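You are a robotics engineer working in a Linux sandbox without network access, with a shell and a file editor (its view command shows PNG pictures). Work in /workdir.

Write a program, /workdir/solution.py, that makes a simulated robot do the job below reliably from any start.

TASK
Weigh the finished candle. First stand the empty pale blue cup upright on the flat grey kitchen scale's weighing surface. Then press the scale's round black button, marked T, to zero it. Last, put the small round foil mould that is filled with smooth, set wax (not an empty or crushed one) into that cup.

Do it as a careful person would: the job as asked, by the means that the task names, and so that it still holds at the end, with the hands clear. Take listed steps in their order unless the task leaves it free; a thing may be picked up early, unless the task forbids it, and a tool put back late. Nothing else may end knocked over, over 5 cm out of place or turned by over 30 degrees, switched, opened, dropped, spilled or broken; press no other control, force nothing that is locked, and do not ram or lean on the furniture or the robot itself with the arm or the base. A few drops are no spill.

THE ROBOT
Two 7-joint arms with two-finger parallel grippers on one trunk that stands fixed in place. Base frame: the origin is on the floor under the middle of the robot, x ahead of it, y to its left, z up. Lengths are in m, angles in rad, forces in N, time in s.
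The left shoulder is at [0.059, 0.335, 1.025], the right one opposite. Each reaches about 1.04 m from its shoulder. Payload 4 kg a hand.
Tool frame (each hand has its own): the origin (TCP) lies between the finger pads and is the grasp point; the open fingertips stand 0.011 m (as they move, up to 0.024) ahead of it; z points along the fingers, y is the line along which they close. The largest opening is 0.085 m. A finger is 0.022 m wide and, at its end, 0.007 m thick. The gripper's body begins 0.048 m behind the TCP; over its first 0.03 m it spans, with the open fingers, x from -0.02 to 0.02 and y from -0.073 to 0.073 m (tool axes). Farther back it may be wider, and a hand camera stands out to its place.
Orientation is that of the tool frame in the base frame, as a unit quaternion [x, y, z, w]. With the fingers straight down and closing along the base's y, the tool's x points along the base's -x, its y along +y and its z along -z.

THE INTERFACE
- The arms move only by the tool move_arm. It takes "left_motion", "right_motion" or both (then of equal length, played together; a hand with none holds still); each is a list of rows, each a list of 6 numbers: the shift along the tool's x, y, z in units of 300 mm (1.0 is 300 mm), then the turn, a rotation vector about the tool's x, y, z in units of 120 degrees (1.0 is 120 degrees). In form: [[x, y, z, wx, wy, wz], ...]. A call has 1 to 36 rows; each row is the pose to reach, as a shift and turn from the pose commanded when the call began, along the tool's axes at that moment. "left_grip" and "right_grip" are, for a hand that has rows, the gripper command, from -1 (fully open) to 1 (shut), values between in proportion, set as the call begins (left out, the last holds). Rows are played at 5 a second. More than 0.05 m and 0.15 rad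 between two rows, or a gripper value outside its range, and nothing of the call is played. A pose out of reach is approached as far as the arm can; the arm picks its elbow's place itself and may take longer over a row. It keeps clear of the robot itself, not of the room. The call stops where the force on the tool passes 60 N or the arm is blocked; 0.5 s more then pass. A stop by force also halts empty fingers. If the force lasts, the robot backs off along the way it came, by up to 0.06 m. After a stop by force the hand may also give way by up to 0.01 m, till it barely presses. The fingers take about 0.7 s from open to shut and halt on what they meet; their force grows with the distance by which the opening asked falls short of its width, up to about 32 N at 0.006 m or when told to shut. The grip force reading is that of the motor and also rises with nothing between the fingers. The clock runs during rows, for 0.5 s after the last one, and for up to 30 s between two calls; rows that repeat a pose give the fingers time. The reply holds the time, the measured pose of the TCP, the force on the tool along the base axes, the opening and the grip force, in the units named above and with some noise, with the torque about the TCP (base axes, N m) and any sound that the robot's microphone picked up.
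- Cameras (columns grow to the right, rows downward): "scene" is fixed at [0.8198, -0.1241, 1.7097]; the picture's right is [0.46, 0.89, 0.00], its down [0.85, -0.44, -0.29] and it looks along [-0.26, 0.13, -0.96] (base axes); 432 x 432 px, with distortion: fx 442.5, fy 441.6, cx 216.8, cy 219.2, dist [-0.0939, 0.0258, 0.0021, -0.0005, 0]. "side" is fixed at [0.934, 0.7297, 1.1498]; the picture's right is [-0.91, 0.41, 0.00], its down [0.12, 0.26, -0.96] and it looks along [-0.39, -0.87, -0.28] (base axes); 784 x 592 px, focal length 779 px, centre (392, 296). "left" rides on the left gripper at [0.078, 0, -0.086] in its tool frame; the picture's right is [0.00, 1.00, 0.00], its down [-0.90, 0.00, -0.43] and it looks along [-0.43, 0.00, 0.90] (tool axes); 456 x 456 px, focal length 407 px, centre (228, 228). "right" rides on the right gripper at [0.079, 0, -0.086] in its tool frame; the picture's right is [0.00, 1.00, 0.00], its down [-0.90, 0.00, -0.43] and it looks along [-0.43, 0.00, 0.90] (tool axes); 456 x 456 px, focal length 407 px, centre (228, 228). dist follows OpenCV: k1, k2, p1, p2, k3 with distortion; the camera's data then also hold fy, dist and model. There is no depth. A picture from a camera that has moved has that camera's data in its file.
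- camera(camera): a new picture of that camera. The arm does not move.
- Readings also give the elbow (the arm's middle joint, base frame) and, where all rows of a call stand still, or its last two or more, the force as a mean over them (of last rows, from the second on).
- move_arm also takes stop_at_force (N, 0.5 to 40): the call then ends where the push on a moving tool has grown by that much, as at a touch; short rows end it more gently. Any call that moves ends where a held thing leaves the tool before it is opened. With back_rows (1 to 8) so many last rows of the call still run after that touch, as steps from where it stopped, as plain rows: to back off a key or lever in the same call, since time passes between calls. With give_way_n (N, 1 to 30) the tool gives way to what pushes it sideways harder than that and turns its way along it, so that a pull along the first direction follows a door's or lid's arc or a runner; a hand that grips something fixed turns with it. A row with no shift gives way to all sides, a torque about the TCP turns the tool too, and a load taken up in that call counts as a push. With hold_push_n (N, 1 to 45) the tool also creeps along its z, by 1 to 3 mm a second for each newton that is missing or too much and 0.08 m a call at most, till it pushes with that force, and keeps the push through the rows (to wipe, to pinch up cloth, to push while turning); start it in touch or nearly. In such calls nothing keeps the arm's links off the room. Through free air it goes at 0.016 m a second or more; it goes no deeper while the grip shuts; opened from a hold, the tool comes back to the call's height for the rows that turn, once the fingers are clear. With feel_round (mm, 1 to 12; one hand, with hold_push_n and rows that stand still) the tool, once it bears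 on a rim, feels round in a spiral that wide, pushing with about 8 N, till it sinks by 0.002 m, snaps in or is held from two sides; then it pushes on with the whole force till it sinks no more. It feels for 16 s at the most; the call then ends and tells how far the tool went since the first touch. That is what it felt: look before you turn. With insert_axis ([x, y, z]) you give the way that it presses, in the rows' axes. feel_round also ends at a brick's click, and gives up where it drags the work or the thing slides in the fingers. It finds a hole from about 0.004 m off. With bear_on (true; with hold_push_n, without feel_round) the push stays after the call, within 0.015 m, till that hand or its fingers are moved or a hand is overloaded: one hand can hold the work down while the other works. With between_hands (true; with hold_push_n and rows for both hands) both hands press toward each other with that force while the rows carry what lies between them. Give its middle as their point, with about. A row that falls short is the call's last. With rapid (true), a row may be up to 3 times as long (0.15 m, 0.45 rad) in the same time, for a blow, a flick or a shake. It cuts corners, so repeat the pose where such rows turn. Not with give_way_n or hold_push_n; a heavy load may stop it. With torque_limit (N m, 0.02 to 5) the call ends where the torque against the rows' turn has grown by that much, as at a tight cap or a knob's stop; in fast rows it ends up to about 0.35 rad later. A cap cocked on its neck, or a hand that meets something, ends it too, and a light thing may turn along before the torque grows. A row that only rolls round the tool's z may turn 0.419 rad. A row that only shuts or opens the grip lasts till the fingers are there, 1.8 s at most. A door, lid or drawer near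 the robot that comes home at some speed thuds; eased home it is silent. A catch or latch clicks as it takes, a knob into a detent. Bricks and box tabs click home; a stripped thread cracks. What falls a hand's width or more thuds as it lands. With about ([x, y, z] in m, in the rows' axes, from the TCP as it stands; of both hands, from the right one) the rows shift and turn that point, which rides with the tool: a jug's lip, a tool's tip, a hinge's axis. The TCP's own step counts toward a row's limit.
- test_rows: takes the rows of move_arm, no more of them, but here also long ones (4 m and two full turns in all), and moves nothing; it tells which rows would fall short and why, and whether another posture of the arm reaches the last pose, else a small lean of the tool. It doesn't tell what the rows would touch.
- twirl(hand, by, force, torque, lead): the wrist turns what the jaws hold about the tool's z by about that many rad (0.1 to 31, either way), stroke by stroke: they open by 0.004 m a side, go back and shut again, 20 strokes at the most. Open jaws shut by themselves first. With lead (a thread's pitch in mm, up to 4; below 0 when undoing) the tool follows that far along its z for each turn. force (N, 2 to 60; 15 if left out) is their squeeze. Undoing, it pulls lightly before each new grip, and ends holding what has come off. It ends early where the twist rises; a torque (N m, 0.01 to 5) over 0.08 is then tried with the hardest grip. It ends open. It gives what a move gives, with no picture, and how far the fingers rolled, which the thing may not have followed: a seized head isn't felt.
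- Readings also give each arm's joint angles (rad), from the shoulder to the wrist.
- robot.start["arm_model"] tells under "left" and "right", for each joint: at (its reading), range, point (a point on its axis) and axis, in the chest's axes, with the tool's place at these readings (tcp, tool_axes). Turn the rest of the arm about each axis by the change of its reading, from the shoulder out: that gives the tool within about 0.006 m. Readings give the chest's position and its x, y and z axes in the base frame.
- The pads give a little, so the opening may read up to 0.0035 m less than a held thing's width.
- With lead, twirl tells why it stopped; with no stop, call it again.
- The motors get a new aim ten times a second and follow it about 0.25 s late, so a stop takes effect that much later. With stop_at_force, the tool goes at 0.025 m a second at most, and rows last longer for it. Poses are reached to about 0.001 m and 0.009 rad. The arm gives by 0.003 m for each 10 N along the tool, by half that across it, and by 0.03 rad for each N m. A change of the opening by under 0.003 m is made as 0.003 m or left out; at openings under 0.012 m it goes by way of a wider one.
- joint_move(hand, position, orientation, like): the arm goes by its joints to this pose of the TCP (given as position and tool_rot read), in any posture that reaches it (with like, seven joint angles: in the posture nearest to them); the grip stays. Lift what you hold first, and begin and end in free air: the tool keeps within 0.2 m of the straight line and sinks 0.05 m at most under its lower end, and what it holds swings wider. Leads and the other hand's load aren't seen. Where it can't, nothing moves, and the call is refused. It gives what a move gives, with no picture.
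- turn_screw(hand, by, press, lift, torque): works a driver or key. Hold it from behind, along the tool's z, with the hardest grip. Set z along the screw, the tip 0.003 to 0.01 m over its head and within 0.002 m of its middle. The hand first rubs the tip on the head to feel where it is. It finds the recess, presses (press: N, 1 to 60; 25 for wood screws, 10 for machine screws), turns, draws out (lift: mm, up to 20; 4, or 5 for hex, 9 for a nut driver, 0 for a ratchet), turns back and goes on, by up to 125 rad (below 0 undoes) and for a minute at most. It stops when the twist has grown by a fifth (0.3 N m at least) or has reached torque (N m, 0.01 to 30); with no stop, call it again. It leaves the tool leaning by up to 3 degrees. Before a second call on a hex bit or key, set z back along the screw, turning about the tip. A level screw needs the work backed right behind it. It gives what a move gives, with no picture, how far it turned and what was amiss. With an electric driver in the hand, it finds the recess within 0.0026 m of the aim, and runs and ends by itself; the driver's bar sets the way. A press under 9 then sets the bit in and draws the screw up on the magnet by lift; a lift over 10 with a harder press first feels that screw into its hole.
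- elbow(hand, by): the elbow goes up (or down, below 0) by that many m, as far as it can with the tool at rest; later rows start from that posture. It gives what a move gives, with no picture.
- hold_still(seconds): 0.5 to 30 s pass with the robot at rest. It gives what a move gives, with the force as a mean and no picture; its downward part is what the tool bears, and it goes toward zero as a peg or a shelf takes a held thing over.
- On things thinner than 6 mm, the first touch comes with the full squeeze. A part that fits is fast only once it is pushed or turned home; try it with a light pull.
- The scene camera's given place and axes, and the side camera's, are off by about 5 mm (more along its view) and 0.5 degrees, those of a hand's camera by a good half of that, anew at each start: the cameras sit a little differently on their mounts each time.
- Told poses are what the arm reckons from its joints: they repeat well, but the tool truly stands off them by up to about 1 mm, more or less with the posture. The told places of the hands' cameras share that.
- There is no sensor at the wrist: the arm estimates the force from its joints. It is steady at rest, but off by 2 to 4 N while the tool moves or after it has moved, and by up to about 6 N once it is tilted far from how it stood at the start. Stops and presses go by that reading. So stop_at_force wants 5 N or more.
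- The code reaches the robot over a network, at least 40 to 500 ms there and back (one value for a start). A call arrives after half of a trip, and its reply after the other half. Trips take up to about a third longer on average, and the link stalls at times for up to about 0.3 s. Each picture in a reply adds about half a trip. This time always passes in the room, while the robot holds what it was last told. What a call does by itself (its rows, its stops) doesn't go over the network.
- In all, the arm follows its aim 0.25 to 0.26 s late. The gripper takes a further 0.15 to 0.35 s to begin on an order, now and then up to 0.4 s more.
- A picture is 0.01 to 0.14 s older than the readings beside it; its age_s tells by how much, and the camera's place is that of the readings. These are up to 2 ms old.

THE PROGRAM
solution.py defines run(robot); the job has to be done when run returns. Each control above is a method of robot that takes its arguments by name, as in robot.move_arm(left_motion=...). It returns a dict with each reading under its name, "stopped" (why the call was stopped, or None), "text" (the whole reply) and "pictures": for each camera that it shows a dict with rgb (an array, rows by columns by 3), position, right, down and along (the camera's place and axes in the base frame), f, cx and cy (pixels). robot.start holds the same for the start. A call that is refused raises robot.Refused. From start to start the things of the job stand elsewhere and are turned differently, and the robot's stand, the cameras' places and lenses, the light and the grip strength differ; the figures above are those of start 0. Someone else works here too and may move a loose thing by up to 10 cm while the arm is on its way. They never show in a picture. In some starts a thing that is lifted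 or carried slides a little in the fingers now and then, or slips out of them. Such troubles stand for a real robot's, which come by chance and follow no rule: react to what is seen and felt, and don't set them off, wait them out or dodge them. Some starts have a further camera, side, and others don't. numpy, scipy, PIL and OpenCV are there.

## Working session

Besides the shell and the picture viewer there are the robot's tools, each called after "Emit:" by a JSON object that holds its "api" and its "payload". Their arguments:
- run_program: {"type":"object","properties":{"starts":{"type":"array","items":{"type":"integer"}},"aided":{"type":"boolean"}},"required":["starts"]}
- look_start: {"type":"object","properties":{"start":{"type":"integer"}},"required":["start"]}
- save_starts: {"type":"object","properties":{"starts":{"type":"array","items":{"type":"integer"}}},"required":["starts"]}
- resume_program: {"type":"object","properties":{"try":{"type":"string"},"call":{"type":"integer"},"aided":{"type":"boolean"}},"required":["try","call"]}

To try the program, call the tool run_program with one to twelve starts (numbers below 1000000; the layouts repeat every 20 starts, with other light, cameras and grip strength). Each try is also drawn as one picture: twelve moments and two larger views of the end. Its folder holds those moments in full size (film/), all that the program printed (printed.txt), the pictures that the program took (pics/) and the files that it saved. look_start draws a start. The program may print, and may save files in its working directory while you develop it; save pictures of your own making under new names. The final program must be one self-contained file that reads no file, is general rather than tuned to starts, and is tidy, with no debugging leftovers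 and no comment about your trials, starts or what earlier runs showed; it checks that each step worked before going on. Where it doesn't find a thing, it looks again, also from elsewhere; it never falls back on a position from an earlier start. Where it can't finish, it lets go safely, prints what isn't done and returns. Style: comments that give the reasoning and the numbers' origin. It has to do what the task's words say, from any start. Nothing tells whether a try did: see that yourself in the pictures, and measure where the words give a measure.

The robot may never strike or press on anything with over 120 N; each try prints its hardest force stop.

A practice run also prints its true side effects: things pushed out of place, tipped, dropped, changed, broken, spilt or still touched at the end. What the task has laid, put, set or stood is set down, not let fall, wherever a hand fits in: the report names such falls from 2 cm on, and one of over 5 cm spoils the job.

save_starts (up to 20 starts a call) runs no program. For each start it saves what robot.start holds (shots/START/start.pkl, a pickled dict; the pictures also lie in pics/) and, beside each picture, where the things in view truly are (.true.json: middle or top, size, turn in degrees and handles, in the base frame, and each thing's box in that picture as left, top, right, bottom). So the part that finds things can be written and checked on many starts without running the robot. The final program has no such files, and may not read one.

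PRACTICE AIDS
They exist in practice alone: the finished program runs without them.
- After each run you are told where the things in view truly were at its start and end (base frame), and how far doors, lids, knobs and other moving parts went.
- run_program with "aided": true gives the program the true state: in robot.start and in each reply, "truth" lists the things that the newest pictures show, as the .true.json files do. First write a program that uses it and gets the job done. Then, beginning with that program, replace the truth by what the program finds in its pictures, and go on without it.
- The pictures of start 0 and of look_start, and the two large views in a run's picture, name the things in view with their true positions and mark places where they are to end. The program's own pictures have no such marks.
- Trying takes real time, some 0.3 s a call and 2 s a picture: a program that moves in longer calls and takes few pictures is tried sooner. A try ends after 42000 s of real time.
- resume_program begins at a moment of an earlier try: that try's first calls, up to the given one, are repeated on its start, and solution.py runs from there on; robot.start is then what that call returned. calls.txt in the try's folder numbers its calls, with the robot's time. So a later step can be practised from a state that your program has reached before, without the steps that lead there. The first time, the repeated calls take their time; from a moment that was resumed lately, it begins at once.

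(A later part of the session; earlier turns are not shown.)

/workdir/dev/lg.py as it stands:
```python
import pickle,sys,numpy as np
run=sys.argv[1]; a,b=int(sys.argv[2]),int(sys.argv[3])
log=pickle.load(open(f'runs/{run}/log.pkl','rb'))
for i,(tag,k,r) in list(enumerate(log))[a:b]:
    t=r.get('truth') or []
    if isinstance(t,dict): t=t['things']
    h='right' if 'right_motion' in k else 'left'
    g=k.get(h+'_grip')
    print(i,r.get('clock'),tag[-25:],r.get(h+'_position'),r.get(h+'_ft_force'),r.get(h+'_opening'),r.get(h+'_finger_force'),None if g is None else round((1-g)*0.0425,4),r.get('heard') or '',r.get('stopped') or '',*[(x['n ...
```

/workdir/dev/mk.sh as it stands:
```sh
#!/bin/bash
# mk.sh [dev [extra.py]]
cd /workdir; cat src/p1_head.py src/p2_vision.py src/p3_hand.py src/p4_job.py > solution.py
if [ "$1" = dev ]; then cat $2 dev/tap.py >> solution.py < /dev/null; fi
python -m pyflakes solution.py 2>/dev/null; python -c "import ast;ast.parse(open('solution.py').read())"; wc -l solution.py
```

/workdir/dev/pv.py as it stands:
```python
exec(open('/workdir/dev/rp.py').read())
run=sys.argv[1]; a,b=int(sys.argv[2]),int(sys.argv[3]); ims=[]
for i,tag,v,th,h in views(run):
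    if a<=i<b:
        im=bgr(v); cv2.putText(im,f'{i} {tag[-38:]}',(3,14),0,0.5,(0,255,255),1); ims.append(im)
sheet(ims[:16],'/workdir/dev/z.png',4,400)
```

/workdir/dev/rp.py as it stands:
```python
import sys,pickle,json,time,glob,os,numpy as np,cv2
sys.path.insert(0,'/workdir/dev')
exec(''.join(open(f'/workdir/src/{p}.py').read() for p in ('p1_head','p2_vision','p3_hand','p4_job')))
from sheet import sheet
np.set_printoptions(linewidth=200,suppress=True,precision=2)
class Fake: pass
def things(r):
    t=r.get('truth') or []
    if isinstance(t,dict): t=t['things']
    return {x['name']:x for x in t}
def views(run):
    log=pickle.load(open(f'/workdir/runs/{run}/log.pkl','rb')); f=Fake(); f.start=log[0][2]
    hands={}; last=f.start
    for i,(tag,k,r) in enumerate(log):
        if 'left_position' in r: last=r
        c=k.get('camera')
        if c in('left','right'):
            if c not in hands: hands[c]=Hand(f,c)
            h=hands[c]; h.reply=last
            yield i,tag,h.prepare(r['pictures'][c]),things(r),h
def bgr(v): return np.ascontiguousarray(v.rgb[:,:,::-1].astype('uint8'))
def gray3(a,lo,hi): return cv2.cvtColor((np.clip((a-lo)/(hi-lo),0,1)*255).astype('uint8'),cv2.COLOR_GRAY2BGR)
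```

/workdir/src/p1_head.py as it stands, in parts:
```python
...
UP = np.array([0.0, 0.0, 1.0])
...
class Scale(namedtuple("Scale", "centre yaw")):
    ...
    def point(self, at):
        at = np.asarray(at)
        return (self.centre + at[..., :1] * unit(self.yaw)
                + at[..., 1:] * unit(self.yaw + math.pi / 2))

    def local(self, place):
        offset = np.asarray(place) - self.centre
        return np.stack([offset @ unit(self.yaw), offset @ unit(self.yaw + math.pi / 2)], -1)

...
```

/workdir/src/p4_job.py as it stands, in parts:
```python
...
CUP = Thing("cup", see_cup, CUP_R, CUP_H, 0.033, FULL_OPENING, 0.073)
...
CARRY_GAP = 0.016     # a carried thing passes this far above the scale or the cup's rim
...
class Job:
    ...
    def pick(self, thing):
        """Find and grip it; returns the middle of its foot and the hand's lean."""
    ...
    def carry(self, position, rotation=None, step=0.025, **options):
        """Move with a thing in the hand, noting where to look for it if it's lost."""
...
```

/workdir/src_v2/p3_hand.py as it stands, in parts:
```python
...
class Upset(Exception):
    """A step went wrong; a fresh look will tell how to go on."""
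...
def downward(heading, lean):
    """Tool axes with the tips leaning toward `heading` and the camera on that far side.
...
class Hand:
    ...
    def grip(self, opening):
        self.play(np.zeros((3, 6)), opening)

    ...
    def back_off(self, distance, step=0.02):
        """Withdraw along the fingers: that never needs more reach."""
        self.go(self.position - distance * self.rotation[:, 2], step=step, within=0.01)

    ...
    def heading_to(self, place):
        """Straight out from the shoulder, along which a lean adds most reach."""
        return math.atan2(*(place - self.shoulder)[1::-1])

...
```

Emit:
{"api": "run_program", "payload": {"starts": [100,101,102,103,104,105,106,107,108,109,110,111], "aided": true}}

```text
start 100: the program ran to its end; ended at 136 s after 74 calls; force stops 0; side effects: none; picture: runs/021_start100/film.png
truly, at the start (base frame, m): weighing cup middle [0.806, 0.054, 0.794], turned -39.0 degrees; kitchen scale pan top [0.768, -0.1, 0.782], turned -90.0 degrees; kitchen scale tare button middle [0.664, -0.155, 0.783], slid to -0.0 (shut 0.0, open 0.002); wax-filled foil mould middle [0.728, 0.193, 0.771], turned -158.0 degrees; sponge middle [0.65, -0.33, 0.78]; foil mould middle [0.664, 0.345, 0.767], turned 58.0 degrees
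truly, at the end (base frame, m): weighing cup middle [0.771, -0.102, 0.812], turned -49.0 degrees; kitchen scale pan top [0.768, -0.1, 0.782], turned -90.0 degrees; kitchen scale tare button middle [0.664, -0.155, 0.783], slid to -0.0 (shut 0.0, open 0.002); wax-filled foil mould middle [0.775, -0.103, 0.793], turned 176.0 degrees; steel spoon middle [0.579, 0.577, 0.769], turned -89.0 degrees
truly, parts that move: kitchen scale tare button slides from 0 (shut) to 2 (open) mm: -0 at the start, -0 to 1.9 on the way, -0 at the end; upper organiser drawer slides from 0 (shut) to 85 (open) mm: 0 at the start, 0 to 0 on the way, 0 at the end; lower organiser drawer slides from 0 (shut) to 85 (open) mm: 0 at the start, 0 to 0 on the way, 0 at the end
Looking again: the wax-filled mould has been moved.
Done.

start 101: the program ran to its end; ended at 108 s after 59 calls; force stops 0; side effects: none; picture: runs/021_start101/film.png
truly, at the start (base frame, m): weighing cup middle [0.681, 0.292, 0.794], turned 6.0 degrees; kitchen scale pan top [0.718, -0.05, 0.782], turned -90.0 degrees; kitchen scale tare button middle [0.614, -0.105, 0.783], slid to -0.0 (shut 0.0, open 0.002); wax-filled foil mould middle [0.568, 0.192, 0.771], turned 153.0 degrees; foil mould middle [0.614, 0.395, 0.767], turned 58.0 degrees; foil mould middle [0.691, 0.405, 0.767], turned -81.0 degrees
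truly, at the end (base frame, m): weighing cup middle [0.717, -0.052, 0.812], turned -16.0 degrees; kitchen scale pan top [0.718, -0.05, 0.782], turned -90.0 degrees; kitchen scale tare button middle [0.614, -0.105, 0.783], slid to -0.0 (shut 0.0, open 0.002); wax-filled foil mould middle [0.723, -0.054, 0.793], turned 143.0 degrees; steel spoon middle [0.529, 0.627, 0.769], turned -89.0 degrees; foil mould middle [0.614, 0.395, 0.767], turned 58.0 degrees; cooling tray middle [0.62, -0.52, 0.772], turned -94.0 degrees; sponge middle [0.6, -0.28, 0.78]
truly, parts that move: kitchen scale tare button slides from 0 (shut) to 2 (open) mm: -0 at the start, -0 to 2 on the way, -0 at the end; upper organiser drawer slides from 0 (shut) to 85 (open) mm: 0 at the start, 0 to 0 on the way, 0 at the end; lower organiser drawer slides from 0 (shut) to 85 (open) mm: 0 at the start, 0 to 0 on the way, 0 at the end
Done.

start 102: the program ran to its end; ended at 104 s after 58 calls; force stops 0; side effects: none; picture: runs/021_start102/film.png
truly, at the start (base frame, m): weighing cup middle [0.783, 0.236, 0.794], turned 92.0 degrees; kitchen scale pan top [0.718, -0.05, 0.782], turned -90.0 degrees; kitchen scale tare button middle [0.614, -0.105, 0.783], slid to -0.0 (shut 0.0, open 0.002); wax-filled foil mould middle [0.543, 0.053, 0.771], turned 123.0 degrees; foil mould middle [0.614, 0.395, 0.767], turned 58.0 degrees
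truly, at the end (base frame, m): weighing cup middle [0.72, -0.049, 0.812], turned 71.0 degrees; kitchen scale pan top [0.718, -0.05, 0.782], turned -90.0 degrees; kitchen scale tare button middle [0.614, -0.105, 0.783], slid to -0.0 (shut 0.0, open 0.002); wax-filled foil mould middle [0.721, -0.049, 0.793], turned 123.0 degrees; steel spoon middle [0.529, 0.627, 0.769], turned -89.0 degrees; cooling tray middle [0.62, -0.52, 0.772], turned -94.0 degrees; foil mould middle [0.614, 0.395, 0.767], turned 58.0 degrees; sponge middle [0.6, -0.28, 0.78]
truly, parts that move: kitchen scale tare button slides from 0 (shut) to 2 (open) mm: -0 at the start, -0 to 2 on the way, -0 at the end; upper organiser drawer slides from 0 (shut) to 85 (open) mm: 0 at the start, 0 to 0 on the way, 0 at the end; lower organiser drawer slides from 0 (shut) to 85 (open) mm: 0 at the start, 0 to 0 on the way, 0 at the end
Done.

start 103: the program ran to its end; ended at 108 s after 63 calls; force stops 0; side effects: none; picture: runs/021_start103/film.png
truly, at the start (base frame, m): weighing cup middle [0.657, 0.268, 0.794], turned -157.0 degrees; kitchen scale pan top [0.718, -0.05, 0.782], turned -90.0 degrees; kitchen scale tare button middle [0.614, -0.105, 0.783], slid to -0.0 (shut 0.0, open 0.002); wax-filled foil mould middle [0.664, 0.111, 0.771], turned -145.0 degrees; sponge middle [0.6, -0.28, 0.78]; foil mould middle [0.614, 0.395, 0.767], turned 58.0 degrees; kitchen scale middle [0.7, -0.05, 0.773], turned -90.0 degrees; plastic wax scraper middle [0.685, -0.361, 0.771], turned 80.0 degrees; foil mould middle [0.691, 0.405, 0.767], turned -81.0 degrees; foil mould middle [0.689, 0.447, 0.767], turned -119.0 degrees; wax pellet tub middle [0.81, -0.34, 0.802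], turned -90.0 degrees; foil mould middle [0.727, 0.464, 0.767], turned 138.0 degrees; foil mould middle [0.672, 0.555, 0.767], turned -69.0 degrees; cooling tray middle [0.62, -0.52, 0.772], turned -94.0 degrees
truly, at the end (base frame, m): weighing cup middle [0.72, -0.051, 0.812], turned 179.0 degrees; kitchen scale pan top [0.718, -0.05, 0.782], turned -90.0 degrees; kitchen scale tare button middle [0.614, -0.105, 0.783], slid to -0.0 (shut 0.0, open 0.002); wax-filled foil mould middle [0.72, -0.051, 0.793], turned -150.0 degrees; steel spoon middle [0.529, 0.627, 0.769], turned -89.0 degrees; foil mould middle [0.614, 0.395, 0.767], turned 58.0 degrees; cooling tray middle [0.62, -0.52, 0.772], turned -94.0 degrees; sponge middle [0.6, -0.28, 0.78]
truly, parts that move: kitchen scale tare button slides from 0 (shut) to 2 (open) mm: -0 at the start, -0 to 2 on the way, -0 at the end; upper organiser drawer slides from 0 (shut) to 85 (open) mm: 0 at the start, 0 to 0 on the way, 0 at the end; lower organiser drawer slides from 0 (shut) to 85 (open) mm: 0 at the start, 0 to 0 on the way, 0 at the end
Done.

start 104: the program ran to its end; ended at 141 s after 68 calls; force stops 0; side effects: none; picture: runs/021_start104/film.png
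truly, at the start (base frame, m): weighing cup middle [0.627, 0.127, 0.794], turned 1.0 degrees; kitchen scale pan top [0.768, -0.1, 0.782], turned -90.0 degrees; kitchen scale tare button middle [0.664, -0.155, 0.783], slid to -0.0 (shut 0.0, open 0.002); wax-filled foil mould middle [0.717, 0.182, 0.771], turned 155.0 degrees; sponge middle [0.65, -0.33, 0.78]; kitchen scale middle [0.75, -0.1, 0.773], turned -90.0 degrees; foil mould middle [0.664, 0.345, 0.767], turned 58.0 degrees
truly, at the end (base frame, m): weighing cup middle [0.767, -0.101, 0.812], turned -4.0 degrees; kitchen scale pan top [0.768, -0.1, 0.782], turned -90.0 degrees; kitchen scale tare button middle [0.664, -0.155, 0.783], slid to -0.0 (shut 0.0, open 0.002); wax-filled foil mould middle [0.769, -0.102, 0.793], turned 140.0 degrees; steel spoon middle [0.579, 0.577, 0.769], turned -89.0 degrees
truly, parts that move: kitchen scale tare button slides from 0 (shut) to 2 (open) mm: -0 at the start, -0 to 2 on the way, -0 at the end; upper organiser drawer slides from 0 (shut) to 85 (open) mm: 0 at the start, 0 to 0 on the way, 0 at the end; lower organiser drawer slides from 0 (shut) to 85 (open) mm: 0 at the start, 0 to 0 on the way, 0 at the end
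Looking again: the cup has been moved.
Done.

start 105: the program ran to its end; ended at 110 s after 60 calls; force stops 0; side effects: none; picture: runs/021_start105/film.png
truly, at the start (base frame, m): weighing cup middle [0.642, 0.162, 0.794], turned 14.0 degrees; kitchen scale pan top [0.718, -0.05, 0.782], turned -90.0 degrees; kitchen scale tare button middle [0.614, -0.105, 0.783], slid to -0.0 (shut 0.0, open 0.002); wax-filled foil mould middle [0.586, 0.302, 0.771], turned 178.0 degrees; sponge middle [0.6, -0.28, 0.78]; kitchen scale middle [0.7, -0.05, 0.773], turned -90.0 degrees
truly, at the end (base frame, m): weighing cup middle [0.718, -0.051, 0.812], turned 5.0 degrees; kitchen scale pan top [0.718, -0.05, 0.782], turned -90.0 degrees; kitchen scale tare button middle [0.614, -0.105, 0.783], slid to -0.0 (shut 0.0, open 0.002); wax-filled foil mould middle [0.719, -0.052, 0.793], turned 155.0 degrees; foil mould middle [0.614, 0.395, 0.767], turned 58.0 degrees; cooling tray middle [0.62, -0.52, 0.772], turned -94.0 degrees; sponge middle [0.6, -0.28, 0.78]
truly, parts that move: kitchen scale tare button slides from 0 (shut) to 2 (open) mm: -0 at the start, -0 to 2 on the way, -0 at the end; upper organiser drawer slides from 0 (shut) to 85 (open) mm: 0 at the start, 0 to 0 on the way, 0 at the end; lower organiser drawer slides from 0 (shut) to 85 (open) mm: 0 at the start, 0 to 0 on the way, 0 at the end
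Done.

start 106: the program ran to its end; ended at 105 s after 59 calls; force stops 0; side effects: none; picture: runs/021_start106/film.png
truly, at the start (base frame, m): weighing cup middle [0.63, 0.187, 0.794], turned 110.0 degrees; kitchen scale pan top [0.718, -0.05, 0.782], turned -90.0 degrees; kitchen scale tare button middle [0.614, -0.105, 0.783], slid to -0.0 (shut 0.0, open 0.002); wax-filled foil mould middle [0.783, 0.141, 0.771], turned -97.0 degrees; sponge middle [0.6, -0.28, 0.78]; kitchen scale middle [0.7, -0.05, 0.773], turned -90.0 degrees; foil mould middle [0.614, 0.395, 0.767], turned 58.0 degrees
truly, at the end (base frame, m): weighing cup middle [0.718, -0.049, 0.812], turned 99.0 degrees; kitchen scale pan top [0.718, -0.05, 0.782], turned -90.0 degrees; kitchen scale tare button middle [0.614, -0.105, 0.783], slid to -0.0 (shut 0.0, open 0.002); wax-filled foil mould middle [0.721, -0.052, 0.793], turned -109.0 degrees; steel spoon middle [0.529, 0.627, 0.769], turned -89.0 degrees; foil mould middle [0.614, 0.395, 0.767], turned 58.0 degrees; cooling tray middle [0.62, -0.52, 0.772], turned -94.0 degrees; sponge middle [0.6, -0.28, 0.78]
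truly, parts that move: kitchen scale tare button slides from 0 (shut) to 2 (open) mm: -0 at the start, -0 to 2 on the way, -0 at the end; upper organiser drawer slides from 0 (shut) to 85 (open) mm: 0 at the start, 0 to 0 on the way, 0 at the end; lower organiser drawer slides from 0 (shut) to 85 (open) mm: 0 at the start, 0 to 0 on the way, 0 at the end
Done.

start 107: the program ran to its end; ended at 128 s after 66 calls; force stops 0; side effects: none; picture: runs/021_start107/film.png
truly, at the start (base frame, m): weighing cup middle [0.627, 0.244, 0.794], turned 3.0 degrees; kitchen scale pan top [0.768, -0.05, 0.782], turned -90.0 degrees; kitchen scale tare button middle [0.664, -0.105, 0.783], slid to -0.0 (shut 0.0, open 0.002); wax-filled foil mould middle [0.777, 0.24, 0.771], turned -157.0 degrees; foil mould middle [0.664, 0.395, 0.767], turned 58.0 degrees; sponge middle [0.65, -0.28, 0.78]; kitchen scale middle [0.75, -0.05, 0.773], turned -90.0 degrees; foil mould middle [0.741, 0.405, 0.767], turned -81.0 degrees; foil mould middle [0.739, 0.447, 0.767], turned -119.0 degrees
truly, at the end (base frame, m): weighing cup middle [0.767, -0.053, 0.812], turned -14.0 degrees; kitchen scale pan top [0.768, -0.05, 0.782], turned -90.0 degrees; kitchen scale tare button middle [0.664, -0.105, 0.783], slid to -0.0 (shut 0.0, open 0.002); wax-filled foil mould middle [0.77, -0.054, 0.793], turned 175.0 degrees
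truly, parts that move: kitchen scale tare button slides from 0 (shut) to 2 (open) mm: -0 at the start, -0 to 2 on the way, -0 at the end; upper organiser drawer slides from 0 (shut) to 85 (open) mm: 0 at the start, 0 to 0 on the way, 0 at the end; lower organiser drawer slides from 0 (shut) to 85 (open) mm: 0 at the start, 0 to 0 on the way, 0 at the end
Looking again: the cup has been moved.
Done.

start 108: the program ran to its end; ended at 142 s after 74 calls; force stops 0; side effects: none; picture: runs/021_start108/film.png
truly, at the start (base frame, m): weighing cup middle [0.803, 0.312, 0.794], turned 130.0 degrees; kitchen scale pan top [0.768, 0.0, 0.782], turned -90.0 degrees; kitchen scale tare button middle [0.664, -0.055, 0.783], slid to -0.0 (shut 0.0, open 0.002); wax-filled foil mould middle [0.589, 0.165, 0.771], turned 69.0 degrees; sponge middle [0.65, -0.23, 0.78]; kitchen scale middle [0.75, 0.0, 0.773], turned -90.0 degrees
truly, at the end (base frame, m): weighing cup middle [0.767, -0.001, 0.812], turned 105.0 degrees; kitchen scale pan top [0.768, 0.0, 0.782], turned -90.0 degrees; kitchen scale tare button middle [0.664, -0.055, 0.783], slid to -0.0 (shut 0.0, open 0.002); wax-filled foil mould middle [0.769, -0.001, 0.793], turned 58.0 degrees
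truly, parts that move: kitchen scale tare button slides from 0 (shut) to 2 (open) mm: -0 at the start, -0 to 2 on the way, -0 at the end; upper organiser drawer slides from 0 (shut) to 85 (open) mm: 0 at the start, 0 to 0 on the way, 0 at the end; lower organiser drawer slides from 0 (shut) to 85 (open) mm: 0 at the start, 0 to 0 on the way, 0 at the end
 17 t38.9 stand_cup/carry/go l n21 p[0.7833, 0.0957, 0.8516] F[0.1, -0.2, 0.4] w0.0725 0.0  stopped in row 12 (left hand): the held thing left the tool; the commanded pos
Looking again: the move was stopped: stopped in row 12 (left hand): the held thing left the tool; the commanded pose is now the measured one.
Done.

start 109: the program ran to its end; ended at 104 s after 59 calls; force stops 0; side effects: none; picture: runs/021_start109/film.png
truly, at the start (base frame, m): weighing cup middle [0.584, 0.249, 0.794], turned 178.0 degrees; kitchen scale pan top [0.718, -0.1, 0.782], turned -90.0 degrees; kitchen scale tare button middle [0.614, -0.155, 0.783], slid to -0.0 (shut 0.0, open 0.002); wax-filled foil mould middle [0.702, 0.156, 0.771], turned -150.0 degrees; sponge middle [0.6, -0.33, 0.78]; kitchen scale middle [0.7, -0.1, 0.773], turned -90.0 degrees; foil mould middle [0.614, 0.345, 0.767], turned 58.0 degrees
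truly, at the end (base frame, m): weighing cup middle [0.718, -0.103, 0.812], turned 155.0 degrees; kitchen scale pan top [0.718, -0.1, 0.782], turned -90.0 degrees; kitchen scale tare button middle [0.614, -0.155, 0.783], slid to -0.0 (shut 0.0, open 0.002); wax-filled foil mould middle [0.72, -0.106, 0.793], turned -168.0 degrees; steel spoon middle [0.529, 0.577, 0.769], turned -89.0 degrees; sponge middle [0.6, -0.33, 0.78]; hot plate knob middle [0.511, 0.705, 0.792], turned to 0.0 degrees (shut 0.0, open 240.0); foil mould middle [0.614, 0.345, 0.767], turned 58.0 degrees; cooling tray middle [0.62, -0.57, 0.772], turned -94.0 degrees
truly, parts that move: kitchen scale tare button slides from 0 (shut) to 2 (open) mm: -0 at the start, -0 to 2 on the way, -0 at the end; hot plate knob turns from 0 (shut) to 240 (open) degrees: 0 at the start, 0 to 0 on the way, 0 at the end; upper organiser drawer slides from 0 (shut) to 85 (open) mm: 0 at the start, 0 to 0 on the way, 0 at the end; lower organiser drawer slides from 0 (shut) to 85 (open) mm: 0 at the start, 0 to 0 on the way, 0 at the end
Done.

start 110: the program ran to its end; ended at 102 s after 61 calls; force stops 0; side effects: none; picture: runs/021_start110/film.png
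truly, at the start (base frame, m): weighing cup middle [0.749, 0.111, 0.794], turned 178.0 degrees; kitchen scale pan top [0.718, -0.1, 0.782], turned -90.0 degrees; kitchen scale tare button middle [0.614, -0.155, 0.783], slid to -0.0 (shut 0.0, open 0.002); wax-filled foil mould middle [0.53, 0.093, 0.771], turned 168.0 degrees; sponge middle [0.6, -0.33, 0.78]; foil mould middle [0.614, 0.345, 0.767], turned 58.0 degrees; kitchen scale middle [0.7, -0.1, 0.773], turned -90.0 degrees; foil mould middle [0.691, 0.355, 0.767], turned -81.0 degrees; foil mould middle [0.689, 0.397, 0.767], turned -119.0 degrees; plastic wax scraper middle [0.685, -0.411, 0.771], turned 80.0 degrees; foil mould middle [0.727, 0.414, 0.767], turned 138.0 degrees; wax pellet tub middle [0.81, -0.39, 0.802], turned -90.0 degrees; foil mould middle [0.672, 0.505, 0.767], turned -69.0 degrees; flower snow globe middle [0.918, 0.228, 0.914], turned -90.0 degrees; tabbed wick middle [0.8, 0.38, 0.765], turned 155.0 degrees
truly, at the end (base frame, m): weighing cup middle [0.718, -0.097, 0.812], turned 162.0 degrees; kitchen scale pan top [0.718, -0.1, 0.782], turned -90.0 degrees; kitchen scale tare button middle [0.614, -0.155, 0.783], slid to -0.0 (shut 0.0, open 0.002); wax-filled foil mould middle [0.721, -0.099, 0.793], turned 158.0 degrees; steel spoon middle [0.529, 0.577, 0.769], turned -89.0 degrees; sponge middle [0.6, -0.33, 0.78]; hot plate knob middle [0.511, 0.705, 0.792], turned to 0.0 degrees (shut 0.0, open 240.0); foil mould middle [0.614, 0.345, 0.767], turned 58.0 degrees; cooling tray middle [0.62, -0.57, 0.772], turned -94.0 degrees
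truly, parts that move: kitchen scale tare button slides from 0 (shut) to 2 (open) mm: -0 at the start, -0 to 1.7 on the way, -0 at the end; hot plate knob turns from 0 (shut) to 240 (open) degrees: 0 at the start, 0 to 0 on the way, 0 at the end; upper organiser drawer slides from 0 (shut) to 85 (open) mm: 0 at the start, 0 to 0 on the way, 0 at the end; lower organiser drawer slides from 0 (shut) to 85 (open) mm: 0 at the start, 0 to 0 on the way, 0 at the end
Done.

start 111: the program ran to its end; ended at 103 s after 62 calls; force stops 0; side effects: none; picture: runs/021_start111/film.png
truly, at the start (base frame, m): weighing cup middle [0.711, 0.262, 0.794], turned -92.0 degrees; kitchen scale pan top [0.718, -0.05, 0.782], turned -90.0 degrees; kitchen scale tare button middle [0.614, -0.105, 0.783], slid to -0.0 (shut 0.0, open 0.002); wax-filled foil mould middle [0.712, 0.114, 0.771], turned 130.0 degrees; foil mould middle [0.614, 0.395, 0.767], turned 58.0 degrees; sponge middle [0.6, -0.28, 0.78]; kitchen scale middle [0.7, -0.05, 0.773], turned -90.0 degrees; foil mould middle [0.691, 0.405, 0.767], turned -81.0 degrees; foil mould middle [0.689, 0.447, 0.767], turned -119.0 degrees
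truly, at the end (base frame, m): weighing cup middle [0.722, -0.049, 0.812], turned -114.0 degrees; kitchen scale pan top [0.718, -0.05, 0.782], turned -90.0 degrees; kitchen scale tare button middle [0.614, -0.105, 0.783], slid to -0.0 (shut 0.0, open 0.002); wax-filled foil mould middle [0.723, -0.047, 0.793], turned 126.0 degrees; cooling tray middle [0.62, -0.52, 0.772], turned -94.0 degrees; foil mould middle [0.614, 0.395, 0.767], turned 58.0 degrees; sponge middle [0.6, -0.28, 0.78]
truly, parts that move: kitchen scale tare button slides from 0 (shut) to 2 (open) mm: -0 at the start, -0 to 2 on the way, -0 at the end; upper organiser drawer slides from 0 (shut) to 85 (open) mm: 0 at the start, 0 to 0 on the way, 0 at the end; lower organiser drawer slides from 0 (shut) to 85 (open) mm: 0 at the start, 0 to 0 on the way, 0 at the end
Done.
```

```bash
cd /workdir && python dev/lg.py 021_start108 12 36 | cut -c1-230; grep -n "press_tare" -A1 runs/021_start110/trace.txt | cut -c1-170 | tail -32; grep reads_zero runs/021_start*/trace.txt | awk '{print $1,$3}' | tr '\n' ' '; python dev/pv.py 021_start108 12 36
```

```text
12 None stand_cup/pick/look None None None None None   ('wei', [0.803, 0.312, 0.794], 0) -0.0 ('wax', [0.589, 0.165, 0.771], 0)
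13 31.1 stand_cup/pick/go [0.8082, 0.3107, 0.8161] [0.3, -0.9, 2.6] 0.0853 0.1 None   ('wei', [0.803, 0.312, 0.794], 0) -0.0 ('wax', [0.589, 0.165, 0.771], 0)
14 None stand_cup/pick/look None None None None None   ('wei', [0.803, 0.312, 0.794], 0) -0.0 ('wax', [0.589, 0.165, 0.771], 0)
15 33.4 stand_cup/pick/grip [0.8083, 0.3106, 0.8172] [0.1, -0.9, 4.1] 0.0756 5.7 0.073   ('wei', [0.803, 0.311, 0.794], 0) -0.0 ('wax', [0.589, 0.165, 0.771], 0)
16 35.8 stand_cup/carry/go [0.808, 0.3114, 0.8502] [0.1, -1.4, 0.3] 0.0756 5.8 None   ('wei', [0.803, 0.312, 0.827], 0) -0.0 ('wax', [0.589, 0.165, 0.771], 0)
17 38.9 stand_cup/carry/go [0.7833, 0.0957, 0.8516] [0.1, -0.2, 0.4] 0.0725 0.0 None  stopped in row 12 (left hand): the held thing left the tool; the commanded pose is now the measured one ('wei', [0.796, 0.163, 0.794], 0) -0.0 (
18 41.1 let_go [0.7639, 0.1016, 0.8944] [0.4, -1.1, 0.4] 0.0725 0.1 None   ('wei', [0.796, 0.163, 0.794], 0) -0.0 ('wax', [0.589, 0.165, 0.771], 0)
19 43.8 _scale/look_from_above/go [0.7018, 0.013, 1.0399] [0.9, 0.2, 1.2] 0.0853 0.1 0.085   ('wei', [0.796, 0.163, 0.794], 0) -0.0 ('wax', [0.589, 0.165, 0.771], 0)
20 None cale/look_from_above/look None None None None None   ('wei', [0.796, 0.163, 0.794], 0) -0.0 ('wax', [0.589, 0.165, 0.771], 0)
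21 46.4 k/find/look_from_above/go [0.752, 0.106, 1.0334] [-0.4, -0.7, 0.7] 0.0853 0.1 0.085   ('wei', [0.796, 0.163, 0.794], 0) -0.0 ('wax', [0.589, 0.165, 0.771], 0)
22 None find/look_from_above/look None None None None None   ('wei', [0.796, 0.163, 0.794], 0) -0.0 ('wax', [0.589, 0.165, 0.771], 0)
23 49.5 stand_cup/pick/go [0.7753, 0.1663, 0.8688] [0.2, -0.4, 0.5] 0.0853 0.1 0.085   ('wei', [0.796, 0.163, 0.794], 0) -0.0 ('wax', [0.589, 0.165, 0.771], 0)
24 None stand_cup/pick/look None None None None None   ('wei', [0.796, 0.163, 0.794], 0) -0.0 ('wax', [0.589, 0.165, 0.771], 0)
25 51.8 stand_cup/pick/go [0.7876, 0.1647, 0.8453] [0.3, -0.7, 1.5] 0.0853 0.0 0.085   ('wei', [0.796, 0.163, 0.794], 0) -0.0 ('wax', [0.589, 0.165, 0.771], 0)
26 None stand_cup/pick/look None None None None None   ('wei', [0.796, 0.163, 0.794], 0) -0.0 ('wax', [0.589, 0.165, 0.771], 0)
27 55.1 stand_cup/pick/go [0.8004, 0.1606, 0.8149] [1.0, -0.2, 1.3] 0.0853 0.0 None   ('wei', [0.796, 0.163, 0.794], 0) -0.0 ('wax', [0.589, 0.165, 0.771], 0)
28 None stand_cup/pick/look None None None None None   ('wei', [0.796, 0.163, 0.794], 0) -0.0 ('wax', [0.589, 0.165, 0.771], 0)
29 57.5 stand_cup/pick/grip [0.8003, 0.1603, 0.8161] [1.1, 0.5, 3.8] 0.0756 9.2 0.073   ('wei', [0.796, 0.162, 0.794], 0) -0.0 ('wax', [0.589, 0.165, 0.771], 0)
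30 60.0 stand_cup/carry/go [0.8006, 0.1606, 0.8486] [0.7, -0.5, 1.1] 0.0756 8.4 None   ('wei', [0.797, 0.162, 0.827], 0) -0.0 ('wax', [0.589, 0.165, 0.771], 0)
31 63.4 stand_cup/carry/go [0.7724, -0.0037, 0.8497] [1.4, -0.4, 0.9] 0.0756 8.2 None   ('wei', [0.769, -0.001, 0.828], 0) -0.0 ('wax', [0.589, 0.165, 0.771], 0)
32 None stand_cup/look None None None None None   ('wei', [0.769, -0.001, 0.828], 0) -0.0 ('wax', [0.589, 0.165, 0.771], 0)
33 66.5 stand_cup [0.7717, -0.0036, 0.8341] [2.1, -0.6, 4.2] 0.0756 8.3 None   ('wei', [0.768, -0.001, 0.812], 0) -0.0 ('wax', [0.589, 0.165, 0.771], 0)
34 68.3 stand_cup/grip [0.7714, -0.0036, 0.8332] [0.8, -1.0, 1.0] 0.0849 0.1 0.085   ('wei', [0.768, -0.001, 0.812], 0) -0.0 ('wax', [0.589, 0.165, 0.771], 0)
35 71.1 stand_cup/back_off/go [0.7446, 0.0088, 0.896] [1.7, -0.4, 0.8] 0.0849 0.1 None   ('wei', [0.768, -0.001, 0.812], 0) -0.0 ('wax', [0.589, 0.165, 0.771], 0)
40: 24 t44.6 press_tare/go l n10 p[0.5969, -0.1377, 0.8554] F[-0.6, 1.1, 0.4] w0.0852 0.1   
41: 25 press_tare/look camera {'camera': 'left'} ('weighing', [0.718, -0.099, 0.812], 0) ('wax-fill', [0.53, 0.093, 0.771], 0)
42-       see_button [ 0.6147 -0.1552  0.7854]
43: 26 t46.7 press_tare/grip l n3 p[0.5969, -0.1377, 0.8553] F[-0.8, 1.2, 0.3] w0.0 22.6 ask 0.0000  
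44: 27 t48.7 press_tare/go l n7 p[0.6135, -0.1537, 0.814] F[0.1, 1.1, 0.6] w0.0 22.4   
45: 28 t49.4 press_tare/nudge l n1 p[0.6136, -0.1536, 0.8133] F[0.4, 0.8, 0.8] w0.0 22.7   
46: 29 t50.2 press_tare/nudge l n1 p[0.6135, -0.1536, 0.8119] F[0.0, 0.7, 0.5] w0.0 22.7   
47: 30 t51.0 press_tare/nudge l n1 p[0.6136, -0.1537, 0.8111] F[0.5, 0.8, 1.5] w0.0 18.3   
48: 31 t51.9 press_tare/nudge l n1 p[0.6136, -0.1537, 0.8109] F[0.2, 1.0, 2.6] w0.0 17.3   
49: 32 t52.6 press_tare/nudge l n1 p[0.6135, -0.1535, 0.8101] F[-0.2, 1.2, 3.8] w0.0 17.8   click
50: 33 t53.4 press_tare/nudge l n1 p[0.6137, -0.1536, 0.8092] F[-0.6, 1.4, 4.4] w0.0 18.0   
51: 34 t55.2 press_tare/go l n6 p[0.6135, -0.154, 0.8265] F[-1.4, -0.1, 0.5] w0.0 22.5   
52: 35 t57.3 press_tare/back_off/go l n8 p[0.5915, -0.1345, 0.8902] F[-0.3, -1.2, -1.7] w0.0 22.6   
53: 36 t59.7 press_tare/inspect/views_of_scale/look_from_above/go l n9 p[0.654, -0.0798, 1.0404] F[-2.6, 0.5, -0.7] w0.0848 0.1 ask 0.0850  
54: 37 press_tare/inspect/views_of_scale/look_from_above/look camera {'camera': 'left'} ('weighing', [0.718, -0.099, 0.812], 0) ('wax-fill', [0.53, 0.093, 0.771], 0)
55-       see_button [ 0.6149 -0.1535  0.7841]
runs/021_start100/trace.txt: False runs/021_start100/trace.txt: True runs/021_start100/trace.txt: True runs/021_start100/trace.txt: False runs/021_start101/trace.txt: False runs/021_start101/trace.txt: True runs/021_start101/trace.txt: False runs/021_start102/trace.txt: False runs/021_start102/trace.txt: True runs/021_start102/trace.txt: False runs/021_start103/trace.txt: False runs/021_start103/trace.txt: True runs/021_start103/trace.txt: False runs/021_start104/trace.txt: False runs/021_start104/trace.txt: True runs/021_start104/trace.txt: False runs/021_start105/trace.txt: False runs/021_start105/trace.txt: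 True runs/021_start105/trace.txt: False runs/021_start106/trace.txt: False runs/021_start106/trace.txt: True runs/021_start106/trace.txt: False runs/021_start107/trace.txt: False runs/021_start107/trace.txt: True runs/021_start107/trace.txt: False runs/021_start108/trace.txt: False runs/021_start108/trace.txt: True runs/021_start108/trace.txt: False runs/021_start109/trace.txt: False runs/021_start109/trace.txt: True runs/021_start109/trace.txt: False runs/021_start110/trace.txt: False runs/021_start110/trace.txt: True runs/021_start110/trace.txt: False runs/021_start111/trace.txt: False runs/021_start111/trace.txt: True runs/021_start111/trace.txt: False 
```

View /workdir/dev/z.png

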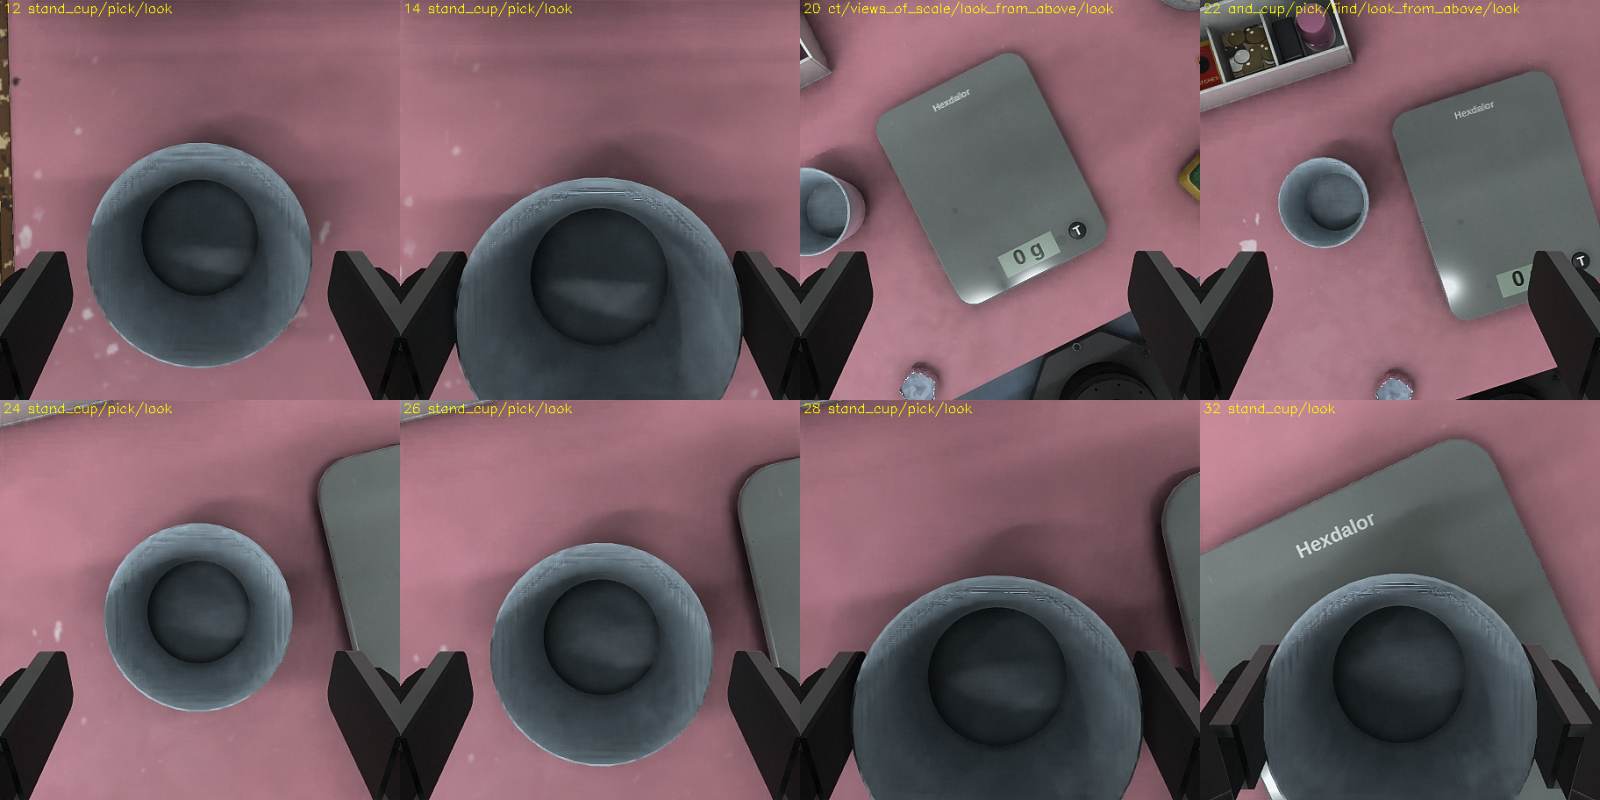

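```bash
cd /workdir && cat dev/moves.py; python dev/moves.py runs/019_start2 runs/019_start7 runs/020_start10 runs/021_start100 runs/021_start104 runs/021_start107 2>&1 | cut -c1-200 | head -40
cat > dev/x_cupdrop.py <<'E'

MOST_SETBACKS = 14
_stand = Job.stand_cup
_state = {'n': 0}
def _truth(hand, name='weighing cup'):
    t = hand.reply.get('truth') or []
    if isinstance(t, dict): t = t['things']
    m = [x for x in t if x['name'].startswith(name)]
    return m[0] if m else None
def _s(self):
    if 'rng' not in _state:
        _state['rng'] = np.random.default_rng(int(abs(self.robot.start['pictures']['scene']['position'][0]) * 1e6))
    rng = _state['rng']
    if _state['n'] >= 3:
        return _stand(self)
    hand = self.hand
    foot, lean = self.pick(CUP)
    _state['n'] += 1
    goal = self.scale.point([rng.uniform(-0.05, 0.05), 0.085 + rng.uniform(-0.005, 0.03)])
    foot_in_hand = (foot - hand.position) @ hand.rotation
    self.carry(hand.position + (goal[2] + CARRY_GAP - foot[2]) * UP, step=0.01, within=0.005)
    rotation = downward(hand.heading_to(goal), lean)
    self.carry(goal + CARRY_GAP * UP - rotation @ foot_in_hand, rotation)
    hand.grip(0.085)
    self.grasp = None
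    hand.back_off(0.08)
    m = _truth(hand)
    print('DROP', _state['n'], np.round(self.scale.local(goal) * 1000), m and (np.round(self.scale.local(m['centre']) * 1000), m['centre'][2], m['tilt']))
    raise Upset('dropped on purpose')
Job.stand_cup = _s
Job.press_tare = lambda self: setattr(self, 'tared', True)
Job.put_mould = lambda self: 1 / 0
E
dev/mk.sh dev dev/x_cupdrop.py
```

```text
exec(open('/workdir/dev/rp.py').read())
for run in sys.argv[1:]:
    run=os.path.basename(run.rstrip('/'))
    if not os.path.exists(f'/workdir/runs/{run}/log.pkl'): continue
    log=pickle.load(open(f'/workdir/runs/{run}/log.pkl','rb')); last={}; lastp=None
    for i,(tag,k,r) in enumerate(log):
        th=things(r)
        for n in ('weighing cup','wax-filled foil mould','kitchen scale'):
            if n in th:
                c=np.array(th[n]['centre'])
                if n in last and level_distance(c,last[n])>0.012 and not any(w in tag for w in ('carry','let_go')) and c[2]<0.8:
                    print(run,i,tag[-28:],n[:8],last[n][:2].tolist(),'->',c[:2].tolist(),round(level_distance(c,last[n]),3),'hand dist before/after',round(np.linalg.norm(lastp-last[n]),3),round(np.linalg.norm(np.array(r.get('left_position',lastp))-last[n]),3))
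                last[n]=c
        if 'left_position' in r: lastp=np.array(r['left_position'])
019_start2 50 _p/grip wax-fill [0.752, 0.041] -> [0.751, 0.063] 0.022 hand dist before/after 0.021 0.021
019_start2 77 _p/pick/grip wax-fill [0.751, 0.063] -> [0.753, 0.089] 0.026 hand dist before/after 0.028 0.028
019_start2 81 _p/grip wax-fill [0.746, 0.042] -> [0.81, 0.119] 0.1 hand dist before/after 0.02 0.019
019_start2 82 _p/grip wax-fill [0.81, 0.119] -> [0.858, 0.124] 0.048 hand dist before/after 0.126 0.126
019_start2 107 pick/see_that_it_lies/topple wax-fill [0.858, 0.124] -> [0.855, 0.139] 0.015 hand dist before/after 0.052 0.039
019_start2 144 _p/grip wax-fill [0.709, 0.049] -> [0.694, 0.069] 0.025 hand dist before/after 0.02 0.02
019_start7 9 stand_cup/pick/go weighing [0.627, 0.244] -> [0.603, 0.179] 0.069 hand dist before/after 0.237 0.078
019_start7 95 _p/grip wax-fill [0.714, 0.065] -> [0.723, 0.076] 0.014 hand dist before/after 0.02 0.02
019_start7 114 _p/grip wax-fill [0.644, 0.041] -> [0.633, 0.059] 0.021 hand dist before/after 0.021 0.021
019_start7 141 _p/pick/grip wax-fill [0.633, 0.059] -> [0.626, 0.086] 0.028 hand dist before/after 0.031 0.031
020_start10 9 stand_cup/pick/go weighing [0.749, 0.111] -> [0.82, 0.06] 0.087 hand dist before/after 0.238 0.078
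020_start10 72 _p/pick/grip wax-fill [0.735, -0.005] -> [0.741, 0.048] 0.053 hand dist before/after 0.08 0.079
020_start10 97 _p/grip wax-fill [0.619, -0.005] -> [0.629, 0.008] 0.016 hand dist before/after 0.019 0.019
020_start10 137 _p/grip wax-fill [0.589, -0.054] -> [0.537, -0.054] 0.052 hand dist before/after 0.019 0.02
021_start100 44 put_mould/pick/go wax-fill [0.728, 0.193] -> [0.802, 0.228] 0.082 hand dist before/after 0.079 0.04
021_start104 9 stand_cup/pick/go weighing [0.627, 0.127] -> [0.618, 0.064] 0.064 hand dist before/after 0.237 0.079
021_start107 9 stand_cup/pick/go weighing [0.627, 0.244] -> [0.674, 0.206] 0.06 hand dist before/after 0.242 0.079
1137 solution.py
```

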